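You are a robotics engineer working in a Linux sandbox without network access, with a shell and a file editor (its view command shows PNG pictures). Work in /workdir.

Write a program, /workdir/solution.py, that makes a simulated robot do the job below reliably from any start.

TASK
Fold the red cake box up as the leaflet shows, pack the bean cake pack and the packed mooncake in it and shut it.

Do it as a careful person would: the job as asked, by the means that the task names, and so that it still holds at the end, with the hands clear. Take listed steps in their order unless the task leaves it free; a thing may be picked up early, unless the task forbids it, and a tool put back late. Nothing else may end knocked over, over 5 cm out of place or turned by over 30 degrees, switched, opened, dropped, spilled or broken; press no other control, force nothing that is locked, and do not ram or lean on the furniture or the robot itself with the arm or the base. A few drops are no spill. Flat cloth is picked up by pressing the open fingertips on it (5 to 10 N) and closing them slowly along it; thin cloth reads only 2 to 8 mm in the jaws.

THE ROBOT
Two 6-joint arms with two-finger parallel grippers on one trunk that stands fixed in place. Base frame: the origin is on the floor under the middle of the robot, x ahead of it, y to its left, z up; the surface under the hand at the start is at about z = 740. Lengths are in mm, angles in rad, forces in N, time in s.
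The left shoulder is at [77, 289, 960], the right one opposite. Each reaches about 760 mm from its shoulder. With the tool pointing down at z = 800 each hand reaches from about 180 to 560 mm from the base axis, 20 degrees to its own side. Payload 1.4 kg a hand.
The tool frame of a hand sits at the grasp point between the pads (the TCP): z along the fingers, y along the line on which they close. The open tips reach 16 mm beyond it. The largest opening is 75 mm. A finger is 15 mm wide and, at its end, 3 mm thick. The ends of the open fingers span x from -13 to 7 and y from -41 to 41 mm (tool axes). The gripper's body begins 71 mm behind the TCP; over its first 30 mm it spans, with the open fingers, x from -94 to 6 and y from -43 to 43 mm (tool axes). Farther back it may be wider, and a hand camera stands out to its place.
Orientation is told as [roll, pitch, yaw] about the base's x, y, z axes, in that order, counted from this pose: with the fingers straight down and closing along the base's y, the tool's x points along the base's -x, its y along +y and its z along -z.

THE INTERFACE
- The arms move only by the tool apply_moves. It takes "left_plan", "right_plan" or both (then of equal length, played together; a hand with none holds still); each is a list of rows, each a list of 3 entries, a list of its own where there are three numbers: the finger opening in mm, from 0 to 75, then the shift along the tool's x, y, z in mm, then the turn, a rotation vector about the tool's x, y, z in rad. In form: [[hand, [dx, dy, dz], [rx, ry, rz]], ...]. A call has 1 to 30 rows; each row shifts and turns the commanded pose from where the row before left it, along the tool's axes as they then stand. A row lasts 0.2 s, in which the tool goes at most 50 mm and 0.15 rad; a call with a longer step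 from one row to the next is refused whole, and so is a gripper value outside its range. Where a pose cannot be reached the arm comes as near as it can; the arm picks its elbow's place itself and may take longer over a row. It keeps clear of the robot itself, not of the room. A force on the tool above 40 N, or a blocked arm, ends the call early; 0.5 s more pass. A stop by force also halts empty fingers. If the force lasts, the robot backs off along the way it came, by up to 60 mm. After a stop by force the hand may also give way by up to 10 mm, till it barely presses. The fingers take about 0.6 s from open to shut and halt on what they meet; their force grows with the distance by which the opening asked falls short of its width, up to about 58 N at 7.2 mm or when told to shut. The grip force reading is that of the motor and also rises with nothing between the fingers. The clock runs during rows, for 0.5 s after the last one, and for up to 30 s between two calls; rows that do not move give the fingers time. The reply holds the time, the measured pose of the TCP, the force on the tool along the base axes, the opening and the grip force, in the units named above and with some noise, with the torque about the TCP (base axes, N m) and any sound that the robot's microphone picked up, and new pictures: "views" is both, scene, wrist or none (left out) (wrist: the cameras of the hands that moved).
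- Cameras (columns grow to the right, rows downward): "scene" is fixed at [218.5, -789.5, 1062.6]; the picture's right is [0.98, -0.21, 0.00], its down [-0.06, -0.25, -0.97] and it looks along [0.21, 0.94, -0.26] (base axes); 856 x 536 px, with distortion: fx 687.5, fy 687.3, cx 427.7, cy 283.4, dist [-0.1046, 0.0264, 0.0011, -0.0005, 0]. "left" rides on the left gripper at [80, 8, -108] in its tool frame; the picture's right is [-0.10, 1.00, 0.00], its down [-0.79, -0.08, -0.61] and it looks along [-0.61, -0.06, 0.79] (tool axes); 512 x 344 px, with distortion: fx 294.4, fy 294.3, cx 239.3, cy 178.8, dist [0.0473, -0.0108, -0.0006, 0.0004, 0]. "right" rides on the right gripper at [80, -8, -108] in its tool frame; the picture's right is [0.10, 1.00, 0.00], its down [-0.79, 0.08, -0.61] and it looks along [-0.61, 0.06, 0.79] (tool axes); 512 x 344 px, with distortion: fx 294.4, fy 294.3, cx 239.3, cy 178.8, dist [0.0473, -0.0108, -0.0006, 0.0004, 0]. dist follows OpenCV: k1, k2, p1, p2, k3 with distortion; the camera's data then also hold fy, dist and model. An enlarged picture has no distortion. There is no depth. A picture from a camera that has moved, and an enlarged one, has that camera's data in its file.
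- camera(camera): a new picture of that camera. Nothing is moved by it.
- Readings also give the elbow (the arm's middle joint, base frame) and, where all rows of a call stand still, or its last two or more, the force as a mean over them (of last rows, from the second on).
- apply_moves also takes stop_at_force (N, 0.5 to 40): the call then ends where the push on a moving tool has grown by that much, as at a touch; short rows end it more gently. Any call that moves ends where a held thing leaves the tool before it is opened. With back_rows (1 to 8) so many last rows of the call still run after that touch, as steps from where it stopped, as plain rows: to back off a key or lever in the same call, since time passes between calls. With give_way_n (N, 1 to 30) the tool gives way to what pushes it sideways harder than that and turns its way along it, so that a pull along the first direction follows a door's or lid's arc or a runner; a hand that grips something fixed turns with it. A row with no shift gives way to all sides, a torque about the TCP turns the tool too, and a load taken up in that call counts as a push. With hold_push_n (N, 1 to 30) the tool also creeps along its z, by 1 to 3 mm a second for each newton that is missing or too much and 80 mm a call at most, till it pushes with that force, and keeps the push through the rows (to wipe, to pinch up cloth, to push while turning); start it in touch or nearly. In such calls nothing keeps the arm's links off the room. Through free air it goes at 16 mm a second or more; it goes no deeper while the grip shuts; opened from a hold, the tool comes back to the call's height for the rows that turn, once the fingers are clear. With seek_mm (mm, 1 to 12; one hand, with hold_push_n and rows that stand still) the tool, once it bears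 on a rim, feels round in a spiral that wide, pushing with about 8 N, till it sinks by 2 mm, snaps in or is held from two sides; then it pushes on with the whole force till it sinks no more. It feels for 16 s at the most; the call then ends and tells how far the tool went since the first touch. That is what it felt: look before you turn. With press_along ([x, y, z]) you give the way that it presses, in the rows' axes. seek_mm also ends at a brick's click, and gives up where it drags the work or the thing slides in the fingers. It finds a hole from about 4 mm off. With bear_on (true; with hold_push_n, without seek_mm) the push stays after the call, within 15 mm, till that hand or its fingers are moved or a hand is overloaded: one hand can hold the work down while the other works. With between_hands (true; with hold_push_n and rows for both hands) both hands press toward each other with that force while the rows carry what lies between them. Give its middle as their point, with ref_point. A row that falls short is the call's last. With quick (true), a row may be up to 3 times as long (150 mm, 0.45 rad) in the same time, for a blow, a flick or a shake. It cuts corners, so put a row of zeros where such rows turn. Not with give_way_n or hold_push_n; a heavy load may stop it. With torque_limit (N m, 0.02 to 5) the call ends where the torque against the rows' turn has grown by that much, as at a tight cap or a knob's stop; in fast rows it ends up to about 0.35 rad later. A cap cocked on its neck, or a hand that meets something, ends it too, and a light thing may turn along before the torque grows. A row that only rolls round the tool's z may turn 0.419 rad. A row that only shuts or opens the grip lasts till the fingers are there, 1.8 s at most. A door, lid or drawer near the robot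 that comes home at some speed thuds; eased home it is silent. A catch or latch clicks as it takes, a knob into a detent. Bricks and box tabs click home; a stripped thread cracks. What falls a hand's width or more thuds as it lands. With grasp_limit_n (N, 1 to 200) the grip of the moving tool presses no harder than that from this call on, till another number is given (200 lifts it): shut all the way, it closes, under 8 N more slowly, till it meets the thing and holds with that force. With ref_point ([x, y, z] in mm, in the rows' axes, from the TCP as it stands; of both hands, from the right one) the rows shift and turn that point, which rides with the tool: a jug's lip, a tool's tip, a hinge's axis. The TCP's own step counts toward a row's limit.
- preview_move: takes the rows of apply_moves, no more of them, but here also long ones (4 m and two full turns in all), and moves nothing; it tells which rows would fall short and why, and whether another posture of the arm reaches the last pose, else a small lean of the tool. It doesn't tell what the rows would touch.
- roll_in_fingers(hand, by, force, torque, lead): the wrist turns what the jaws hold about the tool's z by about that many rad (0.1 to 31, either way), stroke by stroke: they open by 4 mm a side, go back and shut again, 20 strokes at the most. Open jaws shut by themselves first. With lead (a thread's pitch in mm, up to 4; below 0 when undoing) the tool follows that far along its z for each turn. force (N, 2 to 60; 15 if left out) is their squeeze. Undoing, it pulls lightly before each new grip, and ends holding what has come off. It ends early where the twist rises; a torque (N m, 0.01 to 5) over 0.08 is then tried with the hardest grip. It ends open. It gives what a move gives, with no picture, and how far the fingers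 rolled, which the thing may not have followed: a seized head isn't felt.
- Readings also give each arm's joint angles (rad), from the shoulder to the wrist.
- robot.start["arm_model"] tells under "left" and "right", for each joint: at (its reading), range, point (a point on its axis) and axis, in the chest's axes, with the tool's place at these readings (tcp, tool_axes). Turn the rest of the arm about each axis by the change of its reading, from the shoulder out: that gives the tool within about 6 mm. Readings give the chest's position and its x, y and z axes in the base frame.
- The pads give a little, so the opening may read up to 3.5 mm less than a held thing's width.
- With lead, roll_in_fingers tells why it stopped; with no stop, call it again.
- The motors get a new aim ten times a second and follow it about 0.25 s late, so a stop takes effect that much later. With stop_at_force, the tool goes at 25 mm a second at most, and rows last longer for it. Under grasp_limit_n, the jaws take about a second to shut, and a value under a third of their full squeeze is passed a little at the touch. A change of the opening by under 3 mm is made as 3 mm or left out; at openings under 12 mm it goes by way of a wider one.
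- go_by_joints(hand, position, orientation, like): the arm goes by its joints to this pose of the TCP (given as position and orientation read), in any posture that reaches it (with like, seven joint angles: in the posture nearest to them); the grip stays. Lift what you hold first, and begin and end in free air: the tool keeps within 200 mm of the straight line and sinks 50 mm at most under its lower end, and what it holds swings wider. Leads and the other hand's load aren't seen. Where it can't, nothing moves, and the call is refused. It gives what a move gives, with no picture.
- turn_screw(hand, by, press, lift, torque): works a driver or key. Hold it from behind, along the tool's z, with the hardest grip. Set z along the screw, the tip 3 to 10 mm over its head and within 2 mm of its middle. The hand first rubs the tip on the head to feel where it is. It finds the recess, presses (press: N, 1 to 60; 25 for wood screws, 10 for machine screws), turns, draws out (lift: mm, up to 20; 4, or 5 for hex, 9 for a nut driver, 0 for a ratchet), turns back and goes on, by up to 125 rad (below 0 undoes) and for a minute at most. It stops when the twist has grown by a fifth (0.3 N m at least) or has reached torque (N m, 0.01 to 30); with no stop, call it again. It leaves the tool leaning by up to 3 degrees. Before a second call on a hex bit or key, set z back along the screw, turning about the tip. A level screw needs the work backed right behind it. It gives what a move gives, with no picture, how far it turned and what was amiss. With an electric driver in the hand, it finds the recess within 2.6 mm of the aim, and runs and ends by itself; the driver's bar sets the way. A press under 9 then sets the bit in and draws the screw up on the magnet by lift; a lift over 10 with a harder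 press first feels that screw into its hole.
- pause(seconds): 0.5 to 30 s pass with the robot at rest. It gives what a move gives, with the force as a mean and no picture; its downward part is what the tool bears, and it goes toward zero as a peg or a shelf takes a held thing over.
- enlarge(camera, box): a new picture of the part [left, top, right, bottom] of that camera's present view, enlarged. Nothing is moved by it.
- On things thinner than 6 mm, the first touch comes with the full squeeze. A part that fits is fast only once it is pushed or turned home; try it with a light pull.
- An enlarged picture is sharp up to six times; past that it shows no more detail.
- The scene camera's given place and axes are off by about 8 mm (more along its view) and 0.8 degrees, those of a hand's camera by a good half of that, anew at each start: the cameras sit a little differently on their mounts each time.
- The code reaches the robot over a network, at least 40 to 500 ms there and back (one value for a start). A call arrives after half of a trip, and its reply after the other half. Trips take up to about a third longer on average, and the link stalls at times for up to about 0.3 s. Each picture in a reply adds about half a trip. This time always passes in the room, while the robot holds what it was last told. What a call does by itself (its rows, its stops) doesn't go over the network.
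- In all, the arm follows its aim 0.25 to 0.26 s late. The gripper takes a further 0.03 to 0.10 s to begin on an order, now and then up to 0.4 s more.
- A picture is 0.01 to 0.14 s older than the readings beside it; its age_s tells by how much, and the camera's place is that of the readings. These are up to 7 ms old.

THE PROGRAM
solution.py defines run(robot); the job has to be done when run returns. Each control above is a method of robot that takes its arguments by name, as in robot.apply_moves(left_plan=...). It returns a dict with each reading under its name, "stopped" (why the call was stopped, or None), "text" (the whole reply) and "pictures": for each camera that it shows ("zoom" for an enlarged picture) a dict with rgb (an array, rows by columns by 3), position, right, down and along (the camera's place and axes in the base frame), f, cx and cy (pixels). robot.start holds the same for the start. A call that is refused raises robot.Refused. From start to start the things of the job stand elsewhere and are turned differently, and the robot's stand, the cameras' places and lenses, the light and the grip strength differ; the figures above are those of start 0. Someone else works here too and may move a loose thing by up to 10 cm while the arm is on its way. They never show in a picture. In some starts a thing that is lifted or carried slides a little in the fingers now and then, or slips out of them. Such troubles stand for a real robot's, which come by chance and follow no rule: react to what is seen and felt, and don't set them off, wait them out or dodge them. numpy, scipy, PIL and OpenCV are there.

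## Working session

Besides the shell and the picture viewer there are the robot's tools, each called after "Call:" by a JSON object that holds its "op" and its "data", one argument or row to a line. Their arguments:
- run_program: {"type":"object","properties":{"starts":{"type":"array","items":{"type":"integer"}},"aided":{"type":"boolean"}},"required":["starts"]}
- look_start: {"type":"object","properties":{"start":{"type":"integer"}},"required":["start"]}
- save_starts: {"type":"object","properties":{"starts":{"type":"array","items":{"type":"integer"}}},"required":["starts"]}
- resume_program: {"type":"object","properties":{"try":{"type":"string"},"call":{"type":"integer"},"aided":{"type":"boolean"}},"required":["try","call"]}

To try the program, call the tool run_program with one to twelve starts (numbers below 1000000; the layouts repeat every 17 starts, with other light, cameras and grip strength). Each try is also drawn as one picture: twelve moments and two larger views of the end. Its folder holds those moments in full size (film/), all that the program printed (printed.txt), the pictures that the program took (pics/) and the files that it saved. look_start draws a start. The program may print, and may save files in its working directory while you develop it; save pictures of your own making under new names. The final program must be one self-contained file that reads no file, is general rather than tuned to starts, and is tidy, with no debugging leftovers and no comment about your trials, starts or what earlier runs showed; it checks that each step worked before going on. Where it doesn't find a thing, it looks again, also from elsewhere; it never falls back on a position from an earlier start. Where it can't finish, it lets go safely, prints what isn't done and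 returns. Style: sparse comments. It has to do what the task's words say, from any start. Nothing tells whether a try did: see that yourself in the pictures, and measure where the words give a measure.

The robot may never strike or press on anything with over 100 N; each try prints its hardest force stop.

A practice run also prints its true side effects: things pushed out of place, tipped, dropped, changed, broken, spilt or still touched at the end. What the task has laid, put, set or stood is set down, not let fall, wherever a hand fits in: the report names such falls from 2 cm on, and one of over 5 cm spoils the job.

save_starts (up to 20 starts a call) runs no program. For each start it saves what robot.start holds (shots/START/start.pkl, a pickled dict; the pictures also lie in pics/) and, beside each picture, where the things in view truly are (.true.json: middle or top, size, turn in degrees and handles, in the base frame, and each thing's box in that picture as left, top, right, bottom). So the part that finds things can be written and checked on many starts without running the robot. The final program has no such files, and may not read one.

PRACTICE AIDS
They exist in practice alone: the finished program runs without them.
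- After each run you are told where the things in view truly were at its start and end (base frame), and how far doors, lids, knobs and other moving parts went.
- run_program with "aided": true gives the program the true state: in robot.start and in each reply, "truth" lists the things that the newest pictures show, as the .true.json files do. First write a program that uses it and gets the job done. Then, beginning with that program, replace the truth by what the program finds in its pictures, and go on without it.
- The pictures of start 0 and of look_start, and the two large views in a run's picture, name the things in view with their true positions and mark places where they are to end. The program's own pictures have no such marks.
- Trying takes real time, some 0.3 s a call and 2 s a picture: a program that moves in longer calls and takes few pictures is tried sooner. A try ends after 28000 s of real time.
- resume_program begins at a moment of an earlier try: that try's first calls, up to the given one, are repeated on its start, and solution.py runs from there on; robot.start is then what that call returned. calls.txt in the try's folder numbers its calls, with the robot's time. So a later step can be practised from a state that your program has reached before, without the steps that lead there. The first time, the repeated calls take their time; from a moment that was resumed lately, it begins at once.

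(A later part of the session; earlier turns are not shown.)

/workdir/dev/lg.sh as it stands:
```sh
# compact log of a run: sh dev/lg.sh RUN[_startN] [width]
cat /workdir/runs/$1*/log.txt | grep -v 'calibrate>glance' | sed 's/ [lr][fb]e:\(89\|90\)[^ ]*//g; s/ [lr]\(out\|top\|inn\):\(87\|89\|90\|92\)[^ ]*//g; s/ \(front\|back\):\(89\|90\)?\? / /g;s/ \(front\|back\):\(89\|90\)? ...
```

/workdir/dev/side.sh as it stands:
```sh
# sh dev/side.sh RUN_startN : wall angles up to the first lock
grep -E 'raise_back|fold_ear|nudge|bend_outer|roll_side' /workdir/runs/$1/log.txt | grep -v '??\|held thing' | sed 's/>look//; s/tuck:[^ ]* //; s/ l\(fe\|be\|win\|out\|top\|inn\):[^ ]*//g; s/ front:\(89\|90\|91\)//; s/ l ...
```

Call:
{"op": "run_program", "data": {
  "starts": [34,37,38,40,41,43,44,46],
  "aided": true
}}

```text
start 34: the program ran to its end; ended at 658 s after 262 calls; force stops 0; side effects: gift front is still touched; picture: runs/107_start34/film.png
truly, at the start (base frame, mm): red cake box middle [356.0, 134.0, 741.0], turned -89.0 degrees; bean cake pack middle [359.0, -225.0, 750.0], turned 109.0 degrees; red cake box inside top [360.0, 134.0, 743.0], turned -89.0 degrees; packed mooncake middle [267.0, -178.0, 751.0], turned 124.0 degrees; red cake box front wall middle [261.0, 132.0, 741.0], turned to 0.0 degrees (shut 90.0, open 0.0); red cake box right inner wall middle [360.0, -63.0, 741.0], turned to 0.0 degrees (shut 90.0, open 0.0); red cake box right front ear middle [264.0, 19.0, 741.0], turned to -0.0 degrees (shut 90.0, open 0.0); red cake box right outer wall middle [359.0, 11.0, 741.0], turned to 0.0 degrees (shut 90.0, open 0.0); red cake box right wall top middle [360.0, -26.0, 741.0], turned to 0.0 degrees (shut 90.0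, open 0.0); red cake box back wall middle [452.0, 136.0, 741.0], turned to -0.0 degrees (shut 90.0, open 0.0); red cake box left front ear middle [260.0, 244.0, 741.0], turned to -0.0 degrees (shut 90.0, open 0.0); red cake box left outer wall middle [354.0, 256.0, 741.0], turned to 0.0 degrees (shut 90.0, open 0.0); red cake box right back ear middle [453.0, 23.0, 741.0], turned to 0.0 degrees (shut 90.0, open 0.0); red cake box left wall top middle [353.0, 294.0, 741.0], turned to 0.0 degrees (shut 90.0, open 0.0); red cake box left back ear middle [448.0, 248.0, 741.0], turned to 0.0 degrees (shut 90.0, open 0.0); red cake box left inner wall middle [352.0, 330.0, 741.0], turned to 0.0 degrees (shut 90.0, open 0.0)
truly, at the end (base frame, mm): red cake box middle [418.0, 115.0, 742.0], turned -91.0 degrees; bean cake pack middle [396.0, -326.0, 750.0], turned 179.0 degrees; red cake box inside top [422.0, 115.0, 743.0], turned -91.0 degrees; packed mooncake middle [485.0, -250.0, 751.0], turned -1.0 degrees; red cake box front wall middle [356.0, 115.0, 775.0], turned to 90.2 degrees (shut 90.0, open 0.0); red cake box left front ear middle [348.0, 226.0, 774.0], turned to -19.7 degrees (shut 90.0, open 0.0); red cake box left outer wall middle [419.0, 237.0, 742.0], turned to 0.3 degrees (shut 90.0, open 0.0); red cake box left wall top middle [419.0, 275.0, 742.0], turned to -0.0 degrees (shut 90.0, open 0.0); red cake box right front ear middle [383.0, 33.0, 774.0], turned to 95.2 degrees (shut 90.0, open 0.0); red cake box back wall middle [484.0, 114.0, 775.0], turned to 82.1 degrees (shut 90.0, open 0.0); red cake box left back ear middle [495.0, 225.0, 772.0], turned to -22.5 degrees (shut 90.0, open 0.0); red cake box left lid wing middle [488.0, 215.0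, 870.0], turned to 19.4 degrees (shut 90.0, open 0.0); red cake box left inner wall middle [420.0, 311.0, 742.0], turned to -0.1 degrees (shut 90.0, open 0.0); red cake box right inner wall middle [416.0, -39.0, 825.0], turned to 15.8 degrees (shut 90.0, open 0.0); red cake box right back ear middle [455.0, 31.0, 778.0], turned to 93.2 degrees (shut 90.0, open 0.0); red cake box lid middle [496.0, 114.0, 868.0], turned to 0.9 degrees (shut 90.0, open 0.0)
truly, parts that move: red cake box front wall turns from 90 (shut) to 0 (open) degrees: 0 at the start, 0 to 149.2 on the way, 90.2 at the end; red cake box right inner wall turns from 90 (shut) to 0 (open) degrees: 0 at the start, 0 to 36.7 on the way, 15.8 at the end; red cake box right front ear turns from 90 (shut) to 0 (open) degrees: -0 at the start, -35.1 to 172 on the way, 95.2 at the end; red cake box right outer wall turns from 90 (shut) to 0 (open) degrees: 0 at the start, 0 to 90.5 on the way, 43.3 at the end; red cake box right wall top turns from 90 (shut) to 0 (open) degrees: 0 at the start, 0 to 24.7 on the way, 9.3 at the end; red cake box back wall turns from 90 (shut) to 0 (open) degrees: -0 at the start, -0 to 153.4 on the way, 82.1 at the end; red cake box left front ear turns from 90 (shut) to 0 (open) degrees: -0 at the start, -35.1 to -0 on the way, -19.7 at the end; red cake box left outer wall turns from 90 (shut) to 0 (open) degrees: 0 at the start, 0 to 0.3 on the way, 0.3 at the end
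TROUBLE setting the walls upright ['fold_box', 'ensure', '<lambda>', 'build_side', 'ensure']
calls 262 t 656.4 real 1629

start 37: the program ran to its end; ended at 1076 s after 426 calls; force stops 0; side effects: none; picture: runs/107_start37/film.png
truly, at the start (base frame, mm): red cake box middle [412.0, 86.0, 741.0], turned -84.0 degrees; bean cake pack middle [474.0, -263.0, 750.0], turned -105.0 degrees; red cake box inside top [416.0, 86.0, 743.0], turned -84.0 degrees; packed mooncake middle [382.0, -238.0, 751.0], turned -31.0 degrees; red cake box front wall middle [317.0, 76.0, 741.0], turned to 0.0 degrees (shut 90.0, open 0.0); red cake box left front ear middle [306.0, 188.0, 741.0], turned to -0.0 degrees (shut 90.0, open 0.0); red cake box right front ear middle [330.0, -36.0, 741.0], turned to -0.0 degrees (shut 90.0, open 0.0); red cake box right inner wall middle [432.0, -110.0, 741.0], turned to 0.0 degrees (shut 90.0, open 0.0); red cake box left outer wall middle [399.0, 207.0, 741.0], turned to 0.0 degrees (shut 90.0, open 0.0); red cake box right wall top middle [428.0, -73.0, 741.0], turned to 0.0 degrees (shut 90.0, open 0.0); red cake box right outer wall middle [424.0, -36.0, 741.0], turned to 0.0 degrees (shut 90.0, open 0.0); red cake box left wall top middle [395.0, 245.0, 741.0], turned to 0.0 degrees (shut 90.0, open 0.0); red cake box back wall middle [507.0, 96.0, 741.0], turned to -0.0 degrees (shut 90.0, open 0.0); red cake box left inner wall middle [391.0, 281.0, 741.0], turned to 0.0 degrees (shut 90.0, open 0.0); red cake box left back ear middle [494.0, 207.0, 741.0], turned to 0.0 degrees (shut 90.0, open 0.0); red cake box right back ear middle [517.0, -17.0, 741.0], turned to 0.0 degrees (shut 90.0, open 0.0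)
truly, at the end (base frame, mm): red cake box left wall top middle [354.0, 288.0, 809.0], turned to 93.0 degrees (shut 90.0, open 0.0); red cake box right wall top middle [388.0, 121.0, 810.0], turned to 89.5 degrees (shut 90.0, open 0.0); red cake box left outer wall middle [353.0, 291.0, 776.0], turned to 89.6 degrees (shut 90.0, open 0.0); red cake box left lid wing middle [356.0, 279.0, 782.0], turned to 91.2 degrees (shut 90.0, open 0.0); red cake box left inner wall middle [355.0, 284.0, 776.0], turned to 86.4 degrees (shut 90.0, open 0.0); red cake box right outer wall middle [388.0, 117.0, 776.0], turned to 89.6 degrees (shut 90.0, open 0.0); red cake box right lid wing middle [387.0, 129.0, 782.0], turned to 91.1 degrees (shut 90.0, open 0.0); red cake box right inner wall middle [387.0, 124.0, 776.0], turned to 89.9 degrees (shut 90.0, open 0.0); red cake box lid middle [371.0, 204.0, 807.0], turned to 91.1 degrees (shut 90.0, open 0.0); red cake box front wall middle [310.0, 192.0, 775.0], turned to 89.2 degrees (shut 90.0, open 0.0); red cake box tuck flap middle [313.0, 192.0, 774.0], turned to 88.6 degrees (shut 90.0, open 0.0); red cake box back wall middle [430.0, 216.0, 776.0], turned to 91.1 degrees (shut 90.0, open 0.0)
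truly, parts that move: red cake box front wall turns from 90 (shut) to 0 (open) degrees: 0 at the start, 0 to 151.9 on the way, 89.2 at the end; red cake box left front ear turns from 90 (shut) to 0 (open) degrees: -0 at the start, -45.2 to 170.8 on the way, 89.5 at the end; red cake box right front ear turns from 90 (shut) to 0 (open) degrees: -0 at the start, -45.2 to 172 on the way, 89.5 at the end; red cake box right inner wall turns from 90 (shut) to 0 (open) degrees: 0 at the start, 0 to 118.4 on the way, 89.9 at the end; red cake box left outer wall turns from 90 (shut) to 0 (open) degrees: 0 at the start, -0.1 to 90.4 on the way, 89.6 at the end; red cake box right wall top turns from 90 (shut) to 0 (open) degrees: 0 at the start, 0 to 98.1 on the way, 89.5 at the end; red cake box right outer wall turns from 90 (shut) to 0 (open) degrees: 0 at the start, 0 to 90.5 on the way, 89.6 at the end; red cake box left wall top turns from 90 (shut) to 0 (open) degrees: 0 at the start, 0 to 98.3 on the way, 93 at the end
shutting the lid: the finger has slipped off the tuck flap
calls 426 t 1074.5 real 3016

start 38: the program ran to its end; ended at 623 s after 288 calls; force stops 0; side effects: gift front is still touched; picture: runs/107_start38/film.png
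truly, at the start (base frame, mm): red cake box middle [336.0, 132.0, 741.0], turned -71.0 degrees; bean cake pack middle [290.0, -262.0, 750.0], turned 28.0 degrees; red cake box inside top [339.0, 133.0, 743.0], turned -71.0 degrees; packed mooncake middle [319.0, -171.0, 751.0], turned 93.0 degrees; red cake box right inner wall middle [400.0, -54.0, 741.0], turned to 0.0 degrees (shut 90.0, open 0.0); red cake box right front ear middle [283.0, -5.0, 741.0], turned to -0.0 degrees (shut 90.0, open 0.0); red cake box right wall top middle [388.0, -19.0, 741.0], turned to 0.0 degrees (shut 90.0, open 0.0); red cake box right outer wall middle [375.0, 16.0, 741.0], turned to 0.0 degrees (shut 90.0, open 0.0); red cake box front wall middle [246.0, 101.0, 741.0], turned to 0.0 degrees (shut 90.0, open 0.0); red cake box left front ear middle [210.0, 208.0, 741.0], turned to -0.0 degrees (shut 90.0, open 0.0); red cake box right back ear middle [461.0, 56.0, 741.0], turned to 0.0 degrees (shut 90.0, open 0.0); red cake box left outer wall middle [296.0, 248.0, 741.0], turned to 0.0 degrees (shut 90.0, open 0.0); red cake box back wall middle [426.0, 163.0, 741.0], turned to -0.0 degrees (shut 90.0, open 0.0); red cake box left wall top middle [283.0, 283.0, 741.0], turned to 0.0 degrees (shut 90.0, open 0.0); red cake box left back ear middle [388.0, 269.0, 741.0], turned to 0.0 degrees (shut 90.0, open 0.0); red cake box left inner wall middle [271.0, 318.0, 741.0], turned to 0.0 degrees (shut 90.0, open 0.0)
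truly, at the end (base frame, mm): red cake box middle [417.0, 117.0, 742.0], turned -89.0 degrees; bean cake pack middle [363.0, -327.0, 750.0], turned 1.0 degrees; red cake box inside top [421.0, 117.0, 743.0], turned -89.0 degrees; packed mooncake middle [452.0, -251.0, 751.0], turned 0.0 degrees; red cake box front wall middle [354.0, 116.0, 775.0], turned to 87.0 degrees (shut 90.0, open 0.0); red cake box left front ear middle [337.0, 224.0, 773.0], turned to -33.8 degrees (shut 90.0, open 0.0); red cake box left outer wall middle [415.0, 240.0, 742.0], turned to 0.6 degrees (shut 90.0, open 0.0); red cake box left wall top middle [415.0, 277.0, 742.0], turned to 0.6 degrees (shut 90.0, open 0.0); red cake box right front ear middle [383.0, 33.0, 776.0], turned to 93.6 degrees (shut 90.0, open 0.0); red cake box back wall middle [484.0, 118.0, 775.0], turned to 81.4 degrees (shut 90.0, open 0.0); red cake box left back ear middle [491.0, 229.0, 772.0], turned to -18.7 degrees (shut 90.0, open 0.0); red cake box left lid wing middle [485.0, 219.0, 870.0], turned to 21.8 degrees (shut 90.0, open 0.0); red cake box left inner wall middle [414.0, 314.0, 743.0], turned to 0.1 degrees (shut 90.0, open 0.0); red cake box right inner wall middle [420.0, -39.0, 824.0], turned to 13.8 degrees (shut 90.0, open 0.0); red cake box right back ear middle [458.0, 33.0, 778.0], turned to 90.5 degrees (shut 90.0, open 0.0); red cake box lid middle [496.0, 118.0, 868.0], turned to 1.6 degrees (shut 90.0, open 0.0)
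truly, parts that move: red cake box right inner wall turns from 90 (shut) to 0 (open) degrees: 0 at the start, 0 to 33.4 on the way, 13.8 at the end; red cake box right front ear turns from 90 (shut) to 0 (open) degrees: -0 at the start, -70 to 172 on the way, 93.6 at the end; red cake box right wall top turns from 90 (shut) to 0 (open) degrees: 0 at the start, 0 to 25.4 on the way, 9.6 at the end; red cake box right outer wall turns from 90 (shut) to 0 (open) degrees: 0 at the start, 0 to 90.5 on the way, 42.7 at the end; red cake box front wall turns from 90 (shut) to 0 (open) degrees: 0 at the start, 0 to 158.9 on the way, 87 at the end; red cake box left front ear turns from 90 (shut) to 0 (open) degrees: -0 at the start, -70 to -0 on the way, -33.8 at the end; red cake box right back ear turns from 90 (shut) to 0 (open) degrees: 0 at the start, -38.7 to 172 on the way, 90.5 at the end; red cake box left outer wall turns from 90 (shut) to 0 (open) degrees: 0 at the start, 0 to 0.6 on the way, 0.6 at the end
TROUBLE setting the walls upright ['fold_box', 'ensure', '<lambda>', 'build_side', 'ensure']
calls 288 t 622.5 real 1613

start 40: the program ran to its end; ended at 915 s after 437 calls; force stops 0; side effects: none; picture: runs/107_start40/film.png
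truly, at the start (base frame, mm): red cake box middle [318.0, 136.0, 741.0], turned -94.0 degrees; bean cake pack middle [357.0, -264.0, 750.0], turned 72.0 degrees; red cake box inside top [322.0, 136.0, 743.0], turned -94.0 degrees; packed mooncake middle [236.0, -146.0, 751.0], turned -1.0 degrees; red cake box right outer wall middle [310.0, 14.0, 741.0], turned to 0.0 degrees (shut 90.0, open 0.0); red cake box front wall middle [223.0, 143.0, 741.0], turned to 0.0 degrees (shut 90.0, open 0.0); red cake box back wall middle [414.0, 130.0, 741.0], turned to -0.0 degrees (shut 90.0, open 0.0); red cake box right front ear middle [217.0, 30.0, 741.0], turned to -0.0 degrees (shut 90.0, open 0.0); red cake box right back ear middle [405.0, 18.0, 741.0], turned to 0.0 degrees (shut 90.0, open 0.0); red cake box right wall top middle [308.0, -23.0, 741.0], turned to 0.0 degrees (shut 90.0, open 0.0); red cake box right inner wall middle [305.0, -60.0, 741.0], turned to 0.0 degrees (shut 90.0, open 0.0); red cake box left outer wall middle [327.0, 259.0, 741.0], turned to 0.0 degrees (shut 90.0, open 0.0); red cake box left front ear middle [232.0, 255.0, 741.0], turned to -0.0 degrees (shut 90.0, open 0.0); red cake box left back ear middle [420.0, 242.0, 741.0], turned to 0.0 degrees (shut 90.0, open 0.0); red cake box left wall top middle [329.0, 296.0, 741.0], turned to 0.0 degrees (shut 90.0, open 0.0); red cake box lid middle [507.0, 124.0, 741.0], turned to -0.0 degrees (shut 90.0, open 0.0)
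truly, at the end (base frame, mm): red cake box middle [390.0, 69.0, 741.0], turned -84.0 degrees; red cake box left wall top middle [381.0, 153.0, 809.0], turned to 93.8 degrees (shut 90.0, open 0.0); red cake box right wall top middle [400.0, -16.0, 809.0], turned to 92.7 degrees (shut 90.0, open 0.0); red cake box left outer wall middle [380.0, 157.0, 776.0], turned to 89.6 degrees (shut 90.0, open 0.0); red cake box left lid wing middle [382.0, 145.0, 782.0], turned to 90.1 degrees (shut 90.0, open 0.0); red cake box left inner wall middle [381.0, 150.0, 776.0], turned to 85.6 degrees (shut 90.0, open 0.0); red cake box right outer wall middle [400.0, -19.0, 776.0], turned to 89.6 degrees (shut 90.0, open 0.0); red cake box right lid wing middle [399.0, -8.0, 782.0], turned to 90.5 degrees (shut 90.0, open 0.0); red cake box right inner wall middle [399.0, -12.0, 776.0], turned to 86.7 degrees (shut 90.0, open 0.0); red cake box lid middle [390.0, 69.0, 807.0], turned to 91.1 degrees (shut 90.0, open 0.0); red cake box front wall middle [329.0, 62.0, 775.0], turned to 89.2 degrees (shut 90.0, open 0.0); red cake box tuck flap middle [332.0, 62.0, 774.0], turned to 88.5 degrees (shut 90.0, open 0.0); red cake box back wall middle [451.0, 75.0, 776.0], turned to 91.1 degrees (shut 90.0, open 0.0)
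truly, parts that move: red cake box right outer wall turns from 90 (shut) to 0 (open) degrees: 0 at the start, 0 to 90.4 on the way, 89.6 at the end; red cake box front wall turns from 90 (shut) to 0 (open) degrees: 0 at the start, 0 to 151.9 on the way, 89.2 at the end; red cake box back wall turns from 90 (shut) to 0 (open) degrees: -0 at the start, -0 to 151.5 on the way, 91.1 at the end; red cake box right front ear turns from 90 (shut) to 0 (open) degrees: -0 at the start, -45 to 172 on the way, 89.5 at the end; red cake box right back ear turns from 90 (shut) to 0 (open) degrees: 0 at the start, -38.1 to 171.2 on the way, 89.6 at the end; red cake box right wall top turns from 90 (shut) to 0 (open) degrees: 0 at the start, 0 to 99.6 on the way, 92.7 at the end; red cake box right inner wall turns from 90 (shut) to 0 (open) degrees: 0 at the start, 0 to 117.5 on the way, 86.7 at the end; red cake box left outer wall turns from 90 (shut) to 0 (open) degrees: 0 at the start, -0.1 to 90.4 on the way, 89.6 at the end
calls 437 t 914.3 real 2642

start 41: the program ran to its end; ended at 1081 s after 466 calls; force stops 0; side effects: none; picture: runs/107_start41/film.png
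truly, at the start (base frame, mm): red cake box middle [407.0, 87.0, 741.0], turned -89.0 degrees; bean cake pack middle [609.0, -89.0, 750.0], turned -141.0 degrees; red cake box inside top [411.0, 87.0, 743.0], turned -89.0 degrees; packed mooncake middle [374.0, -236.0, 751.0], turned -12.0 degrees; red cake box front wall middle [312.0, 85.0, 741.0], turned to 0.0 degrees (shut 90.0, open 0.0); red cake box left front ear middle [310.0, 197.0, 741.0], turned to -0.0 degrees (shut 90.0, open 0.0); red cake box right front ear middle [315.0, -28.0, 741.0], turned to -0.0 degrees (shut 90.0, open 0.0); yellow t-shirt middle [527.0, -556.0, 766.0], its own corners (two of the hem, then the upper outer ends) [[545.0, -564.0, 741.0], [511.0, -506.0, 741.0], [489.0, -469.0, 745.0], [593.0, -629.0, 741.0]], the middle of its top edge [526.0, -441.0, 741.0], 24% lying open; red cake box left outer wall middle [404.0, 209.0, 741.0], turned to 0.0 degrees (shut 90.0, open 0.0); red cake box right outer wall middle [409.0, -36.0, 741.0], turned to 0.0 degrees (shut 90.0, open 0.0); red cake box left wall top middle [403.0, 247.0, 741.0], turned to 0.0 degrees (shut 90.0, open 0.0); red cake box back wall middle [502.0, 89.0, 741.0], turned to -0.0 degrees (shut 90.0, open 0.0); red cake box right wall top middle [410.0, -73.0, 741.0], turned to 0.0 degrees (shut 90.0, open 0.0); red cake box left inner wall middle [402.0, 283.0, 741.0], turned to 0.0 degrees (shut 90.0, open 0.0); red cake box left back ear middle [498.0, 201.0, 741.0], turned to 0.0 degrees (shut 90.0, open 0.0); red cake box right back ear middle [503.0, -24.0, 741.0], turned to 0.0 degrees (shut 90.0, open 0.0)
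truly, at the end (base frame, mm): red cake box left wall top middle [364.0, 156.0, 809.0], turned to 93.9 degrees (shut 90.0, open 0.0); red cake box right wall top middle [387.0, -13.0, 810.0], turned to 87.1 degrees (shut 90.0, open 0.0); red cake box left outer wall middle [364.0, 159.0, 776.0], turned to 89.6 degrees (shut 90.0, open 0.0); red cake box left lid wing middle [366.0, 148.0, 782.0], turned to 91.0 degrees (shut 90.0, open 0.0); red cake box left inner wall middle [365.0, 152.0, 776.0], turned to 85.5 degrees (shut 90.0, open 0.0); red cake box right outer wall middle [388.0, -16.0, 776.0], turned to 89.6 degrees (shut 90.0, open 0.0); red cake box right lid wing middle [387.0, -4.0, 782.0], turned to 90.4 degrees (shut 90.0, open 0.0); red cake box right inner wall middle [387.0, -9.0, 776.0], turned to 92.3 degrees (shut 90.0, open 0.0); red cake box lid middle [376.0, 72.0, 807.0], turned to 91.1 degrees (shut 90.0, open 0.0); red cake box front wall middle [314.0, 63.0, 775.0], turned to 89.2 degrees (shut 90.0, open 0.0); red cake box tuck flap middle [317.0, 64.0, 774.0], turned to 88.5 degrees (shut 90.0, open 0.0); red cake box back wall middle [436.0, 80.0, 776.0], turned to 91.1 degrees (shut 90.0, open 0.0)
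truly, parts that move: red cake box front wall turns from 90 (shut) to 0 (open) degrees: 0 at the start, 0 to 157.8 on the way, 89.2 at the end; red cake box left front ear turns from 90 (shut) to 0 (open) degrees: -0 at the start, -65.7 to 172 on the way, 89.5 at the end; red cake box right front ear turns from 90 (shut) to 0 (open) degrees: -0 at the start, -65.7 to 172 on the way, 89.5 at the end; red cake box left outer wall turns from 90 (shut) to 0 (open) degrees: 0 at the start, -0.1 to 90.3 on the way, 89.6 at the end; red cake box right outer wall turns from 90 (shut) to 0 (open) degrees: 0 at the start, 0 to 90.5 on the way, 89.6 at the end; red cake box left wall top turns from 90 (shut) to 0 (open) degrees: 0 at the start, 0 to 99.4 on the way, 93.9 at the end; red cake box back wall turns from 90 (shut) to 0 (open) degrees: -0 at the start, -0 to 151.9 on the way, 91.1 at the end; red cake box right wall top turns from 90 (shut) to 0 (open) degrees: 0 at the start, 0 to 99.1 on the way, 87.1 at the end
calls 466 t 1079.4 real 2891

start 43: the program ran to its end; ended at 943 s after 473 calls; force stops 0; side effects: none; picture: runs/107_start43/film.png
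truly, at the start (base frame, mm): red cake box middle [311.0, 195.0, 741.0], turned -92.0 degrees; bean cake pack middle [317.0, -83.0, 750.0], turned -63.0 degrees; red cake box inside top [315.0, 195.0, 743.0], turned -92.0 degrees; packed mooncake middle [537.0, -97.0, 751.0], turned 52.0 degrees; red cake box back wall middle [406.0, 193.0, 741.0], turned to -0.0 degrees (shut 90.0, open 0.0); red cake box left outer wall middle [314.0, 318.0, 741.0], turned to 0.0 degrees (shut 90.0, open 0.0); red cake box left back ear middle [408.0, 305.0, 741.0], turned to 0.0 degrees (shut 90.0, open 0.0); red cake box front wall middle [215.0, 198.0, 741.0], turned to 0.0 degrees (shut 90.0, open 0.0); red cake box right outer wall middle [307.0, 73.0, 741.0], turned to 0.0 degrees (shut 90.0, open 0.0); red cake box right back ear middle [402.0, 80.0, 741.0], turned to 0.0 degrees (shut 90.0, open 0.0); red cake box left wall top middle [315.0, 355.0, 741.0], turned to 0.0 degrees (shut 90.0, open 0.0); red cake box left front ear middle [220.0, 310.0, 741.0], turned to -0.0 degrees (shut 90.0, open 0.0); yellow t-shirt middle [477.0, -406.0, 766.0], its own corners (two of the hem, then the upper outer ends) [[495.0, -414.0, 741.0], [461.0, -356.0, 741.0], [439.0, -319.0, 745.0], [543.0, -479.0, 741.0]], the middle of its top edge [476.0, -291.0, 741.0], 24% lying open; red cake box lid middle [500.0, 190.0, 741.0], turned to -0.0 degrees (shut 90.0, open 0.0); red cake box right front ear middle [213.0, 85.0, 741.0], turned to -0.0 degrees (shut 90.0, open 0.0); red cake box right wall top middle [306.0, 35.0, 741.0], turned to 0.0 degrees (shut 90.0, open 0.0)
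truly, at the end (base frame, mm): red cake box left wall top middle [374.0, 163.0, 809.0], turned to 93.0 degrees (shut 90.0, open 0.0); red cake box right wall top middle [395.0, -6.0, 809.0], turned to 93.6 degrees (shut 90.0, open 0.0); red cake box left outer wall middle [374.0, 166.0, 776.0], turned to 89.6 degrees (shut 90.0, open 0.0); red cake box left lid wing middle [376.0, 155.0, 782.0], turned to 90.1 degrees (shut 90.0, open 0.0); red cake box left inner wall middle [375.0, 159.0, 776.0], turned to 86.4 degrees (shut 90.0, open 0.0); red cake box right outer wall middle [395.0, -10.0, 776.0], turned to 89.6 degrees (shut 90.0, open 0.0); red cake box right lid wing middle [395.0, 2.0, 782.0], turned to 90.8 degrees (shut 90.0, open 0.0); red cake box right inner wall middle [394.0, -2.0, 776.0], turned to 85.8 degrees (shut 90.0, open 0.0); red cake box lid middle [385.0, 78.0, 807.0], turned to 91.1 degrees (shut 90.0, open 0.0); red cake box front wall middle [323.0, 71.0, 775.0], turned to 89.2 degrees (shut 90.0, open 0.0); red cake box back wall middle [445.0, 86.0, 776.0], turned to 91.1 degrees (shut 90.0, open 0.0); yellow t-shirt middle [477.0, -406.0, 766.0], its own corners (two of the hem, then the upper outer ends) [[495.0, -414.0, 741.0], [461.0, -356.0, 741.0], [439.0, -319.0, 745.0], [543.0, -479.0, 741.0]], the middle of its top edge [477.0, -287.0, 742.0], 24% lying open
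truly, parts that move: red cake box back wall turns from 90 (shut) to 0 (open) degrees: -0 at the start, -0 to 150.5 on the way, 91.1 at the end; red cake box left outer wall turns from 90 (shut) to 0 (open) degrees: 0 at the start, -0.1 to 90.4 on the way, 89.6 at the end; red cake box left back ear turns from 90 (shut) to 0 (open) degrees: 0 at the start, -33.9 to 172 on the way, 89.6 at the end; red cake box front wall turns from 90 (shut) to 0 (open) degrees: 0 at the start, 0 to 160.6 on the way, 89.2 at the end; red cake box right outer wall turns from 90 (shut) to 0 (open) degrees: 0 at the start, 0 to 90.5 on the way, 89.6 at the end; red cake box right back ear turns from 90 (shut) to 0 (open) degrees: 0 at the start, -33.9 to 171.4 on the way, 89.6 at the end; red cake box left wall top turns from 90 (shut) to 0 (open) degrees: 0 at the start, 0 to 98.2 on the way, 93 at the end; red cake box left front ear turns from 90 (shut) to 0 (open) degrees: -0 at the start, -75.6 to 170.4 on the way, 89.6 at the end
calls 473 t 942.5 real 2812

start 44: the program ran to its end; ended at 1193 s after 618 calls; force stops 2, the hardest at 40 N; side effects: none; picture: runs/107_start44/film.png
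truly, at the start (base frame, mm): red cake box middle [391.0, 180.0, 741.0], turned -104.0 degrees; bean cake pack middle [476.0, -198.0, 750.0], turned -91.0 degrees; red cake box inside top [395.0, 179.0, 743.0], turned -104.0 degrees; packed mooncake middle [324.0, -206.0, 751.0], turned 41.0 degrees; red cake box front wall middle [298.0, 202.0, 741.0], turned to 0.0 degrees (shut 90.0, open 0.0); red cake box left front ear middle [325.0, 311.0, 741.0], turned to -0.0 degrees (shut 90.0, open 0.0); red cake box left outer wall middle [419.0, 299.0, 741.0], turned to 0.0 degrees (shut 90.0, open 0.0); red cake box right front ear middle [273.0, 93.0, 742.0], turned to -0.0 degrees (shut 90.0, open 0.0); red cake box left wall top middle [428.0, 335.0, 741.0], turned to 0.0 degrees (shut 90.0, open 0.0); red cake box back wall middle [484.0, 158.0, 741.0], turned to -0.0 degrees (shut 90.0, open 0.0); red cake box right outer wall middle [362.0, 61.0, 741.0], turned to -0.0 degrees (shut 90.0, open 0.0); red cake box left back ear middle [509.0, 267.0, 741.0], turned to 0.0 degrees (shut 90.0, open 0.0); red cake box left inner wall middle [437.0, 371.0, 741.0], turned to 0.0 degrees (shut 90.0, open 0.0); red cake box right wall top middle [353.0, 25.0, 741.0], turned to 0.0 degrees (shut 90.0, open 0.0); red cake box right back ear middle [456.0, 49.0, 741.0], turned to 0.0 degrees (shut 90.0, open 0.0); yellow t-shirt middle [477.0, -506.0, 766.0], its own corners (two of the hem, then the upper outer ends) [[495.0, -514.0, 741.0], [461.0, -456.0, 741.0], [439.0, -419.0, 745.0], [543.0, -579.0, 741.0]], the middle of its top edge [476.0, -391.0, 741.0], 24% lying open
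truly, at the end (base frame, mm): red cake box middle [485.0, 82.0, 741.0], turned -119.0 degrees; bean cake pack middle [507.0, 112.0, 753.0], turned 148.0 degrees; packed mooncake middle [469.0, 51.0, 754.0], turned -28.0 degrees; red cake box left lid wing middle [520.0, 150.0, 828.0], turned to 89.8 degrees (shut 90.0, open 0.0); red cake box right lid wing middle [445.0, 15.0, 828.0], turned to 89.5 degrees (shut 90.0, open 0.0); red cake box left wall top middle [526.0, 156.0, 809.0], turned to 93.6 degrees (shut 90.0, open 0.0); red cake box tuck flap middle [430.0, 112.0, 880.0], turned to 49.3 degrees (shut 90.0, open 0.0); red cake box right wall top middle [443.0, 7.0, 809.0], turned to 93.6 degrees (shut 90.0, open 0.0); red cake box left front ear middle [496.0, 172.0, 774.0], turned to 89.6 degrees (shut 90.0, open 0.0); red cake box left outer wall middle [527.0, 159.0, 776.0], turned to 89.6 degrees (shut 90.0, open 0.0); red cake box left inner wall middle [524.0, 153.0, 776.0], turned to 85.8 degrees (shut 90.0, open 0.0); red cake box right outer wall middle [442.0, 4.0, 776.0], turned to 89.6 degrees (shut 90.0, open 0.0); red cake box right inner wall middle [445.0, 10.0, 776.0], turned to 85.8 degrees (shut 90.0, open 0.0); red cake box lid middle [497.0, 75.0, 847.0], turned to 50.4 degrees (shut 90.0, open 0.0); red cake box front wall middle [431.0, 111.0, 775.0], turned to 90.2 degrees (shut 90.0, open 0.0); red cake box back wall middle [538.0, 52.0, 776.0], turned to 90.5 degrees (shut 90.0, open 0.0)
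truly, parts that move: red cake box front wall turns from 90 (shut) to 0 (open) degrees: 0 at the start, 0 to 157.2 on the way, 90.2 at the end; red cake box left front ear turns from 90 (shut) to 0 (open) degrees: -0 at the start, -63.1 to 170.9 on the way, 89.6 at the end; red cake box left outer wall turns from 90 (shut) to 0 (open) degrees: 0 at the start, -0.1 to 90.4 on the way, 89.6 at the end; red cake box right front ear turns from 90 (shut) to 0 (open) degrees: -0 at the start, -63.1 to 172 on the way, 89.5 at the end; red cake box left wall top turns from 90 (shut) to 0 (open) degrees: 0 at the start, 0 to 99.1 on the way, 93.6 at the end; red cake box back wall turns from 90 (shut) to 0 (open) degrees: -0 at the start, -0 to 150.7 on the way, 90.5 at the end; red cake box right outer wall turns from 90 (shut) to 0 (open) degrees: -0 at the start, -0 to 90.5 on the way, 89.6 at the end; red cake box left back ear turns from 90 (shut) to 0 (open) degrees: 0 at the start, -34.1 to 172 on the way, 89.6 at the end
setting the bean cake pack aside: the bean cake pack is out of sight
setting the packed mooncake aside: stopped in row 2 (right hand): the force on the tool passed its limit at 40 N (the readings are from after the stop); the commanded pose is now the measured one
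setting the packed mooncake aside: stopped in row 12 (right hand): the held thing left the tool; the commanded pose is now the measured one
raising the back wall: stopped in row 3 (left hand): the force on the tool passed its limit at 40 N (the readings are from after the stop); the commanded pose is now the measured one
packing the bean cake pack: the bean cake pack is out of sight
shutting the lid: the finger has slipped off the tuck flap
shutting the lid: the finger has slipped off the tuck flap
shutting the lid: the finger has slipped off the tuck flap
TROUBLE shutting the lid ['shut_box', 'ensure']
calls 618 t 1192.3 real 3051

start 46: the program ran to its end; ended at 1178 s after 469 calls; force stops 0; side effects: none; picture: runs/107_start46/film.png
truly, at the start (base frame, mm): red cake box middle [325.0, 46.0, 741.0], turned -87.0 degrees; bean cake pack middle [509.0, -232.0, 750.0], turned 88.0 degrees; red cake box inside top [329.0, 47.0, 743.0], turned -87.0 degrees; packed mooncake middle [331.0, -347.0, 751.0], turned 177.0 degrees; red cake box front wall middle [230.0, 41.0, 741.0], turned to 0.0 degrees (shut 90.0, open 0.0); red cake box left front ear middle [225.0, 153.0, 741.0], turned to -0.0 degrees (shut 90.0, open 0.0); red cake box right inner wall middle [337.0, -150.0, 741.0], turned to 0.0 degrees (shut 90.0, open 0.0); red cake box left outer wall middle [318.0, 169.0, 741.0], turned to 0.0 degrees (shut 90.0, open 0.0); red cake box right front ear middle [238.0, -72.0, 741.0], turned to -0.0 degrees (shut 90.0, open 0.0); red cake box right wall top middle [335.0, -113.0, 741.0], turned to 0.0 degrees (shut 90.0, open 0.0); red cake box right outer wall middle [332.0, -76.0, 741.0], turned to 0.0 degrees (shut 90.0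, open 0.0); red cake box back wall middle [421.0, 52.0, 741.0], turned to -0.0 degrees (shut 90.0, open 0.0); red cake box left wall top middle [316.0, 206.0, 741.0], turned to 0.0 degrees (shut 90.0, open 0.0); red cake box left back ear middle [413.0, 164.0, 741.0], turned to 0.0 degrees (shut 90.0, open 0.0); red cake box left inner wall middle [314.0, 243.0, 741.0], turned to 0.0 degrees (shut 90.0, open 0.0); red cake box right back ear middle [426.0, -61.0, 741.0], turned to 0.0 degrees (shut 90.0, open 0.0)
truly, at the end (base frame, mm): red cake box left wall top middle [387.0, 152.0, 809.0], turned to 93.7 degrees (shut 90.0, open 0.0); red cake box right wall top middle [406.0, -17.0, 810.0], turned to 85.0 degrees (shut 90.0, open 0.0); red cake box left outer wall middle [387.0, 156.0, 776.0], turned to 89.6 degrees (shut 90.0, open 0.0); red cake box right outer wall middle [406.0, -20.0, 776.0], turned to 89.6 degrees (shut 90.0, open 0.0); red cake box left lid wing middle [389.0, 143.0, 782.0], turned to 92.6 degrees (shut 90.0, open 0.0); red cake box right lid wing middle [406.0, -8.0, 782.0], turned to 91.2 degrees (shut 90.0, open 0.0); red cake box left inner wall middle [387.0, 148.0, 776.0], turned to 85.7 degrees (shut 90.0, open 0.0); red cake box right inner wall middle [405.0, -13.0, 777.0], turned to 94.4 degrees (shut 90.0, open 0.0); red cake box lid middle [397.0, 68.0, 807.0], turned to 91.1 degrees (shut 90.0, open 0.0); red cake box front wall middle [335.0, 61.0, 775.0], turned to 89.2 degrees (shut 90.0, open 0.0); red cake box tuck flap middle [338.0, 61.0, 774.0], turned to 88.5 degrees (shut 90.0, open 0.0); red cake box back wall middle [457.0, 74.0, 776.0], turned to 91.1 degrees (shut 90.0, open 0.0)
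truly, parts that move: red cake box front wall turns from 90 (shut) to 0 (open) degrees: 0 at the start, 0 to 159.9 on the way, 89.2 at the end; red cake box left front ear turns from 90 (shut) to 0 (open) degrees: -0 at the start, -73.3 to 170.9 on the way, 89.5 at the end; red cake box right inner wall turns from 90 (shut) to 0 (open) degrees: 0 at the start, 0 to 117.7 on the way, 94.4 at the end; red cake box left outer wall turns from 90 (shut) to 0 (open) degrees: 0 at the start, 0 to 90.4 on the way, 89.6 at the end; red cake box right front ear turns from 90 (shut) to 0 (open) degrees: -0 at the start, -73.3 to 172 on the way, 89.5 at the end; red cake box right wall top turns from 90 (shut) to 0 (open) degrees: 0 at the start, 0 to 98.3 on the way, 85 at the end; red cake box right outer wall turns from 90 (shut) to 0 (open) degrees: 0 at the start, 0 to 90.5 on the way, 89.6 at the end; red cake box back wall turns from 90 (shut) to 0 (open) degrees: -0 at the start, -0 to 149.9 on the way, 91.1 at the end
packing the bean cake pack: the bean cake pack is out of sight
packing the bean cake pack: stopped in row 6 (right hand): the held thing left the tool; the commanded pose is now the measured one
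calls 469 t 1176.5 real 3160
```

```bash
cd /workdir; for s in 34 38; do echo == $s; sh dev/lg.sh 107_start$s 190 | grep -E "raise_back|fold_ear|bend_outer|nudge|tilt|hold_box" | sed 's/ l\(fe\|be\|win\):[^ ]*//g; s/ red.*//; s/ rinn:[^ ]*//; s/ rtop:[^ ]*//; s/set_walls>//; s/ rout:[^ ]*//; s/ tuck:[^ ]*//' | head -34; done
```

```text
== 34
181 raise_back lr  490/549 [373 136  -2] d[-8  2  1] front:75? rfe:-20 rbe:-27? 17s
187 carry_box>hold_box lr  403/465 [375 135  -3] d[-7  1  0] front:88 rfe:-20 rbe:-27? 1s
198 fold_ear lr  359/406 [411 117   1] d[-8  2  1] front:88 back:76 rfe:-20 rbe:99(93) 6s
205 fold_ear lr  360/404 [409 117  -0] d[-8  3  1] back:76 rfe:101~4(95) rbe:98(93) 3s
208 fold_ear lr  348/437 [409 117  -0] d[-8  3  1] back:76 rfe:100(95) rbe:98(93) 1s
226 bend_outer lr  407/491 [409 119   0] d[-8  4  1] back:76 rfe:99~3(95) rbe:97(93) 2s
227    w nudge_back rbe:93 rfe:95 back:77
228    w nudge_back rbe:93 back:92 rfe:95
229    w nudge_back back:92 rfe:95
232 nudge_back lr  422/508 [409 119   0] d[-8  4  1] back:91 rfe:99~2(95) rbe:97(93) 1s
233    w nudge_back rbe:93 back:92 rfe:95
234    w nudge_back rbe:93 rfe:95 back:82
235    w nudge_back rfe:95 back:82
238 nudge_back lr  412/487 [409 119   0] d[-8  4  1] back:82 rfe:98~2(95) rbe:97(93) 1s
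239    w nudge_back rbe:93 rfe:95 back:82
240    w nudge_back rwin:4 front:92 rbe:93 back:92 rfe:95
241    w nudge_back back:92 rfe:95
244 nudge_back lr  425/510 [409 119   0] d[-9  4  1] back:92 rfe:98(95) rbe:97(93) 1s
245    w nudge_back rbe:93 rfe:95 back:92
246    w nudge_back rbe:93 rfe:95 back:82
247    w nudge_back rfe:95 back:82
250 nudge_back lr  409/487 [409 119   0] d[-9  4  1] back:82 rfe:98(95) rbe:97(93) 1s
251    w nudge_back rbe:93 rfe:95 back:82
252    w nudge_back rwin:10 front:92 rbe:93 lid:6 back:92 rfe:95
253    w nudge_back back:92 rfe:95
256 nudge_back lr  420/504 [409 119   0] d[-9  4  1] back:92 rfe:98(95) rbe:97(93) 1s
257    w nudge_back rbe:93 rfe:95 back:92
258    w nudge_back rbe:93 rfe:95 back:82
259    w nudge_back rfe:95 back:82
262 nudge_back lr  408/483 [409 119   0] d[-9  4  1] back:82 rfe:98(95) rbe:97(93) 1s
== 38
203 raise_back lr  481/543 [361 134  -1] d[-13  -1  -1] front:82? rfe:-35 rbe:-22? 15s
209 carry_box>hold_box lr  389/443 [362 135  -1] d[-11  -0  -1] front:88 back:88 rfe:-35 rbe:-22? 1s
220 fold_ear lr  311/361 [406 116   1] d[-12  -2  -0] front:89(92) back:74 rfe:-35 rbe:96(91) 3s
227 fold_ear lr  314/351 [404 115   0] d[-13  -2  -1] front:91 back:74 rfe:98~4(94) rbe:96(90) 3s
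230 fold_ear lr  310/340 [404 115   0] d[-13  -2  -1] front:91 back:74 rfe:97(94) rbe:95(90) 1s
248 bend_outer lr  371/436 [404 117   1] d[-14   0  -0] front:91 back:74 rfe:96~3(94) rbe:94(91) 2s
249    w nudge_back front:92 rfe:94 back:75
250    w nudge_back front:92 back:92 rfe:94
251    w nudge_back front:92 rfe:94
254 nudge_back lr  378/455 [404 118   1] d[-14   1  -0] front:91 rfe:96~3(94) rbe:94(91) 1s
258 tilt_front lr  395/474 [404 118   1] d[-14   1  -0] front:87 rfe:96 rbe:94(90)
259    w nudge_back front:87 rfe:94
260    w nudge_back front:87 rfe:94 back:82
261    w nudge_back front:87 rfe:94 back:82
264 nudge_back lr  385/447 [404 118   1] d[-14   1  -0] front:87 back:83 rfe:96 rbe:94(90) 1s
265    w nudge_back front:87 rfe:94 back:82
266    w nudge_back rwin:4 lid:4 back:92 rfe:94
267    w nudge_back front:87 rfe:94
270 nudge_back lr  404/484 [404 118   1] d[-13   1  -0] front:87 back:91 lid:3 rfe:96 rbe:94(90) 1s
271    w nudge_back front:87 rfe:94
272    w nudge_back front:87 rfe:94 back:82
273    w nudge_back front:87 rfe:94 back:82
276 nudge_back lr  399/459 [404 118   1] d[-13   1  -0] front:87 back:82 rfe:96 rbe:94(90) 1s
277    w nudge_back front:87 rfe:94 back:82
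278    w nudge_back rwin:7 lid:7 back:92
279    w nudge_back front:87 rfe:94
282 nudge_back lr  413/489 [404 118   1] d[-13   1  -0] front:87 back:91 lid:3 rfe:96 rbe:94(90) 1s
283    w nudge_back front:87 rfe:94
284    w nudge_back front:87 rfe:94 back:81
285    w nudge_back front:87 rfe:94 back:81
288 nudge_back lr  387/451 [404 118   1] d[-13   1  -0] front:87 back:81 rfe:95 rbe:94(90) 1s
```

```bash
cd /workdir; for s in 37 40 41 43 44 46; do echo == $s; cat runs/107_start$s/log.txt | awk '/bend_outer/{f=1} f{print} /lock_side>look/{if(f&&/rtop:92/)exit}' | grep -v "held thing\|swing_side" | sed 's/ l\(fe\|be\|win\|out\|top\|inn\):[^ ]*//g; s/ red.*//; s/set_walls>//; s/ r\(out\|fe\|be\):[^ ]*//g; s/ tuck:[^ ]*//; s/ lr .*\] / /; s/lock_side>//; s/>look//; s/ [0-9]s$//' | awk '/ w nudge/{next} /nudge|tilt|outer/{gsub(/ r(inn|top):[^ ]*/,"")} {printf "%s | ", $0} END{print ""}' | tr -s ' '; done
```

```text
== 37
195 bend_outer front:90 back:70 lid:4? | 201 nudge_back front:90 back:89 lid:5(1) | 204 w roll_side rtop:66 front:90 rinn:42 back:90 | 205 w roll_side rtop:98 rinn:45 front:90 back:90 | 206 w roll_side rtop:98 rinn:64 front:90 back:90 | 212 !! lock_side click, click None [] | 223 look front:89 back:89 lid:4 rtop:92 rinn:87(90) | 
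== 40
213 bend_outer front:91 back:71 | 219 nudge_back front:91 back:89 | 223 tilt_front front:87 back:89 | 226 w roll_side rtop:82 front:87 rinn:22 back:89 | 227 w roll_side rtop:100 rinn:34 front:87 back:89 | 228 w roll_side rtop:99 rinn:61 front:87 back:89 | 234 !! lock_side click, click None [] | 245 look front:88 back:89 rtop:92 rinn:87 | 
== 41
252 bend_outer front:91 back:73 | 258 nudge_back front:91 back:89 | 262 tilt_front front:87 back:89 | 265 w roll_side rtop:97 front:87 rinn:21 back:90 | 266 w roll_side rtop:99 rinn:38 front:87 back:90 | 267 w roll_side rtop:99 rinn:62 front:87 back:90 | 273 !! lock_side click, click None [] | 284 look front:88 back:89 rtop:92(87) rinn:87(92) | 
== 43
260 bend_outer front:90 back:68 | 266 nudge_back front:90 back:88 lid:3 | 270 tilt_front front:88 back:88 | 273 w roll_side rtop:86 front:87 rinn:21 back:88 | 274 w roll_side rtop:99 rinn:34 front:87 back:88 | 275 w roll_side rtop:99 rinn:61 front:87 back:88 | 281 !! lock_side click, click None [] | 292 look front:88 back:88 rtop:92 rinn:87 | 
== 44
339 bend_outer front:90 back:73 lid:-3? | 345 nudge_back front:90 back:89 | 349 tilt_front front:88 back:89 | 352 w roll_side front:88 rinn:23 back:88 | 353 w roll_side rtop:98 rinn:48 front:88 back:88 | 354 w roll_side rtop:98 rinn:63 front:88 back:88 | 360 !! lock_side click, click None [] | 371 look front:88 back:89 rtop:92 rinn:87 | 
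== 46
214 bend_outer front:91 back:65 | 220 nudge_back front:91 back:89 | 224 tilt_front front:87 back:88 lid:3 | 227 w roll_side rtop:77 front:87 rinn:33 back:89 | 228 w roll_side rtop:98 rinn:40 front:87 back:89 | 229 w roll_side rtop:98 rinn:63 front:87 back:89 | 235 !! lock_side click, click None [] | 246 look front:88 back:88 rtop:92(85) rinn:87(94) | 
```

```bash
cd /workdir; for s in 37 44; do echo == $s;  sh dev/lg.sh 107_start$s 210 | awk '/fold_wing/{f=1} f{print}' | sed 's/ bean\[.*//; s/ pack\[.*//; s/ \(front\|back\):[89][0-9]//g' | head -50; done
```

```text
== 37
357 fold_wing>hold_box lr  271/386 [393  72   2] d[ 1 -2  0] tuck:-5? lwin:3
364 fold_wing lr  309/463 [393  70   2] d[ 1 -4  0] tuck:-5? lwin:3 rwin:103~3? 6s
370 hold_box>let_go lr  507/683 [394  70   2] d[ 2 -3  0] tuck:-5(0) lwin:3 rwin:100~2(92)
376 fold_wing>hold_box lr  234/346 [392  72   2] d[ 1  0 -0] tuck:-5? lwin:3? rwin:99(92) 1s
383 fold_wing lr  265/401 [392  71   1] d[ 0 -1 -1] tuck:-5? lwin:86~6? rwin:98(92) 7s
386 fold_wing lr  289/409 [392  72   1] d[ 0 -1 -1] tuck:-5? lwin:86~4? rwin:98(92) 1s
389 fold_wing lr  197/313 [392  71   2] d[ 1 -2 -0] tuck:-5? lwin:87~4(92) rwin:98(92) 1s
396 fold_tuck>let_go lr  552/746 [392  73   1] d[ 1 -0 -1] tuck:-5(0) lwin:88~3(92) rwin:97(92)
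404 fold_tuck lr  573/780 [391  73   0] d[ 1 -0 -1] tuck:43 lwin:88~2(92) rwin:98(92) 3s
405    w close_lid tuck:44 lwin:92 rwin:92 ltop:93 linn:86 red [390, 73, 741]y-89t0
406    w close_lid tuck:124 lid:24 lwin:92 ltop:93 rwin:92 linn:86 red [389, 72, 741]y-89t0
407 close_lid>glance r  275/397 [391  72   0] d[ 2  0 -1] lid:27(24) tuck:69~3(124) lwin:88~2(92) rwin:98(92) 3s
418 look lr  431/590 [389 205   6] d[ 2 -1  1] lid:14(11) tuck:72 lwin:88~2(91) rwin:98(91) 7s
419    w close_lid tuck:72 lid:11 lwin:91 rwin:91 ltop:93 linn:86 red [387, 206, 741]y-85t0
420    w close_lid tuck:131 lid:22 lwin:91 ltop:93 rwin:91 linn:86 red [386, 206, 741]y-84t0
421 close_lid>glance r  194/240 [386 204   7] d[-0 -2  1] lid:24 tuck:125~5(131) lwin:88~2(91) rwin:98(91) 2s
422    w close_lid lid:91 tuck:88 lwin:91 linn:86 rwin:91 red [371, 204, 741]y-79t0
423    w close_lid lid:91 tuck:89 lwin:91 linn:86 rwin:91 red [371, 204, 741]y-79t0
426 close_lid lr  527/709 [372 202  11] d[ 1 -2  0] lid:86(91) tuck:88 lwin:90~2 rwin:90~2 5s
== 44
528 fold_wing>hold_box lr  354/448 [395  74   3] d[-15   6   1] tuck:5? lwin:4
535 fold_wing lr  395/518 [394  73   3] d[-16   5   1] tuck:5? lwin:4 rwin:99~3? 3s
541 hold_box>let_go lr  600/756 [395  74   3] d[-14   8   1] tuck:5(-0) lwin:4 rwin:98(90)
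547 fold_wing>hold_box lr  274/368 [394  73   3] d[-15   7   1] tuck:5? lwin:4 rwin:98(90)
554 fold_wing lr  311/426 [393  73   2] d[-16   7   1] tuck:5? lwin:97~3(90) rwin:97(90) 3s
560 fold_tuck>let_go lr  629/797 [394  74   2] d[-15   8   1] tuck:5(-0) lwin:97(90) rwin:97(90)
568 fold_tuck lr  653/834 [396  75   2] d[-14   8   1] lid:3 tuck:41 lwin:96(90) rwin:97(90) 3s
569    w close_lid tuck:42 lwin:90 rwin:90 ltop:94 rtop:94 linn:86 rinn:86 red [410, 67, 741]y-89t0
570    w close_lid tuck:90 lid:40 lwin:90 ltop:94 rwin:90 linn:86 rtop:94 rinn:86 red [423, 66, 741]y-95t0
571 close_lid>glance r  314/426 [409  74  -3] d[-14   8   2] lid:44(40) tuck:88 lwin:96(90) rwin:98(90) 2s
582 look lr  762/955 [408 102 -16] d[-17   5   1] lid:26(21) tuck:49 lwin:96(90) rwin:97(90) 3s
583    w close_lid tuck:49 lid:21 lwin:90 rwin:90 ltop:94 rtop:94 linn:86 rinn:86 red [425, 97, 741]y-107t0
584    w close_lid tuck:77 lid:48 lwin:90 ltop:94 rwin:90 linn:86 rtop:94 rinn:86 red [447, 89, 741]y-110t0
585 close_lid>glance r NO 97/474 [408 102 -16] d[-39  13   4] lid:26~5(48) tuck:125~6(77) lwin:96(90) rwin:97(90) 2s
586    w close_lid tuck:33 lid:87 ltop:94 lwin:90 linn:86 rwin:90 rtop:94 rinn:86 red [444, 91, 741]y-108t0
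587    w close_lid tuck:38 lid:50 lwin:90 ltop:94 rwin:90 linn:86 rtop:94 rinn:86 red [444, 91, 741]y-108t0
590 close_lid lr  642/840 [430 100 -17] d[-14   9   1] lid:53(50) tuck:37 lwin:90 rwin:90 5s
591    w close_lid tuck:38 lid:50 lwin:90 ltop:94 rwin:90 linn:86 rtop:94 rinn:86 red [444, 91, 741]y-108t0
592    w close_lid tuck:53 lid:72 lwin:90 ltop:94 linn:86 rwin:90 rtop:94 rinn:86 red [462, 85, 741]y-111t0
593 close_lid>glance r  275/328 [447  96 -19] d[-15  11   2] lid:76(72) tuck:51(53) lwin:90~2 rwin:90~2 2s
604 look lr  591/796 [450  94 -22] d[-14   6   2] lid:54(50) tuck:48 lwin:90~2 rwin:90~2 3s
605    w close_lid tuck:49 lid:50 lwin:90 ltop:94 rwin:90 linn:86 rtop:94 rinn:86 red [464, 88, 741]y-114t0
606    w close_lid tuck:53 lid:72 lwin:90 ltop:94 linn:86 rwin:90 rtop:94 rinn:86 red [483, 78, 741]y-116t0
607 close_lid>glance r  283/341 [469  88 -25] d[-14  10   1] lid:75(72) tuck:50(53) lwin:90~2 rwin:90~2 2s
618 look lr  593/786 [472  89 -28] d[-13   7   1] lid:53(50) tuck:48 lwin:90~2 rwin:90~2 3s
```

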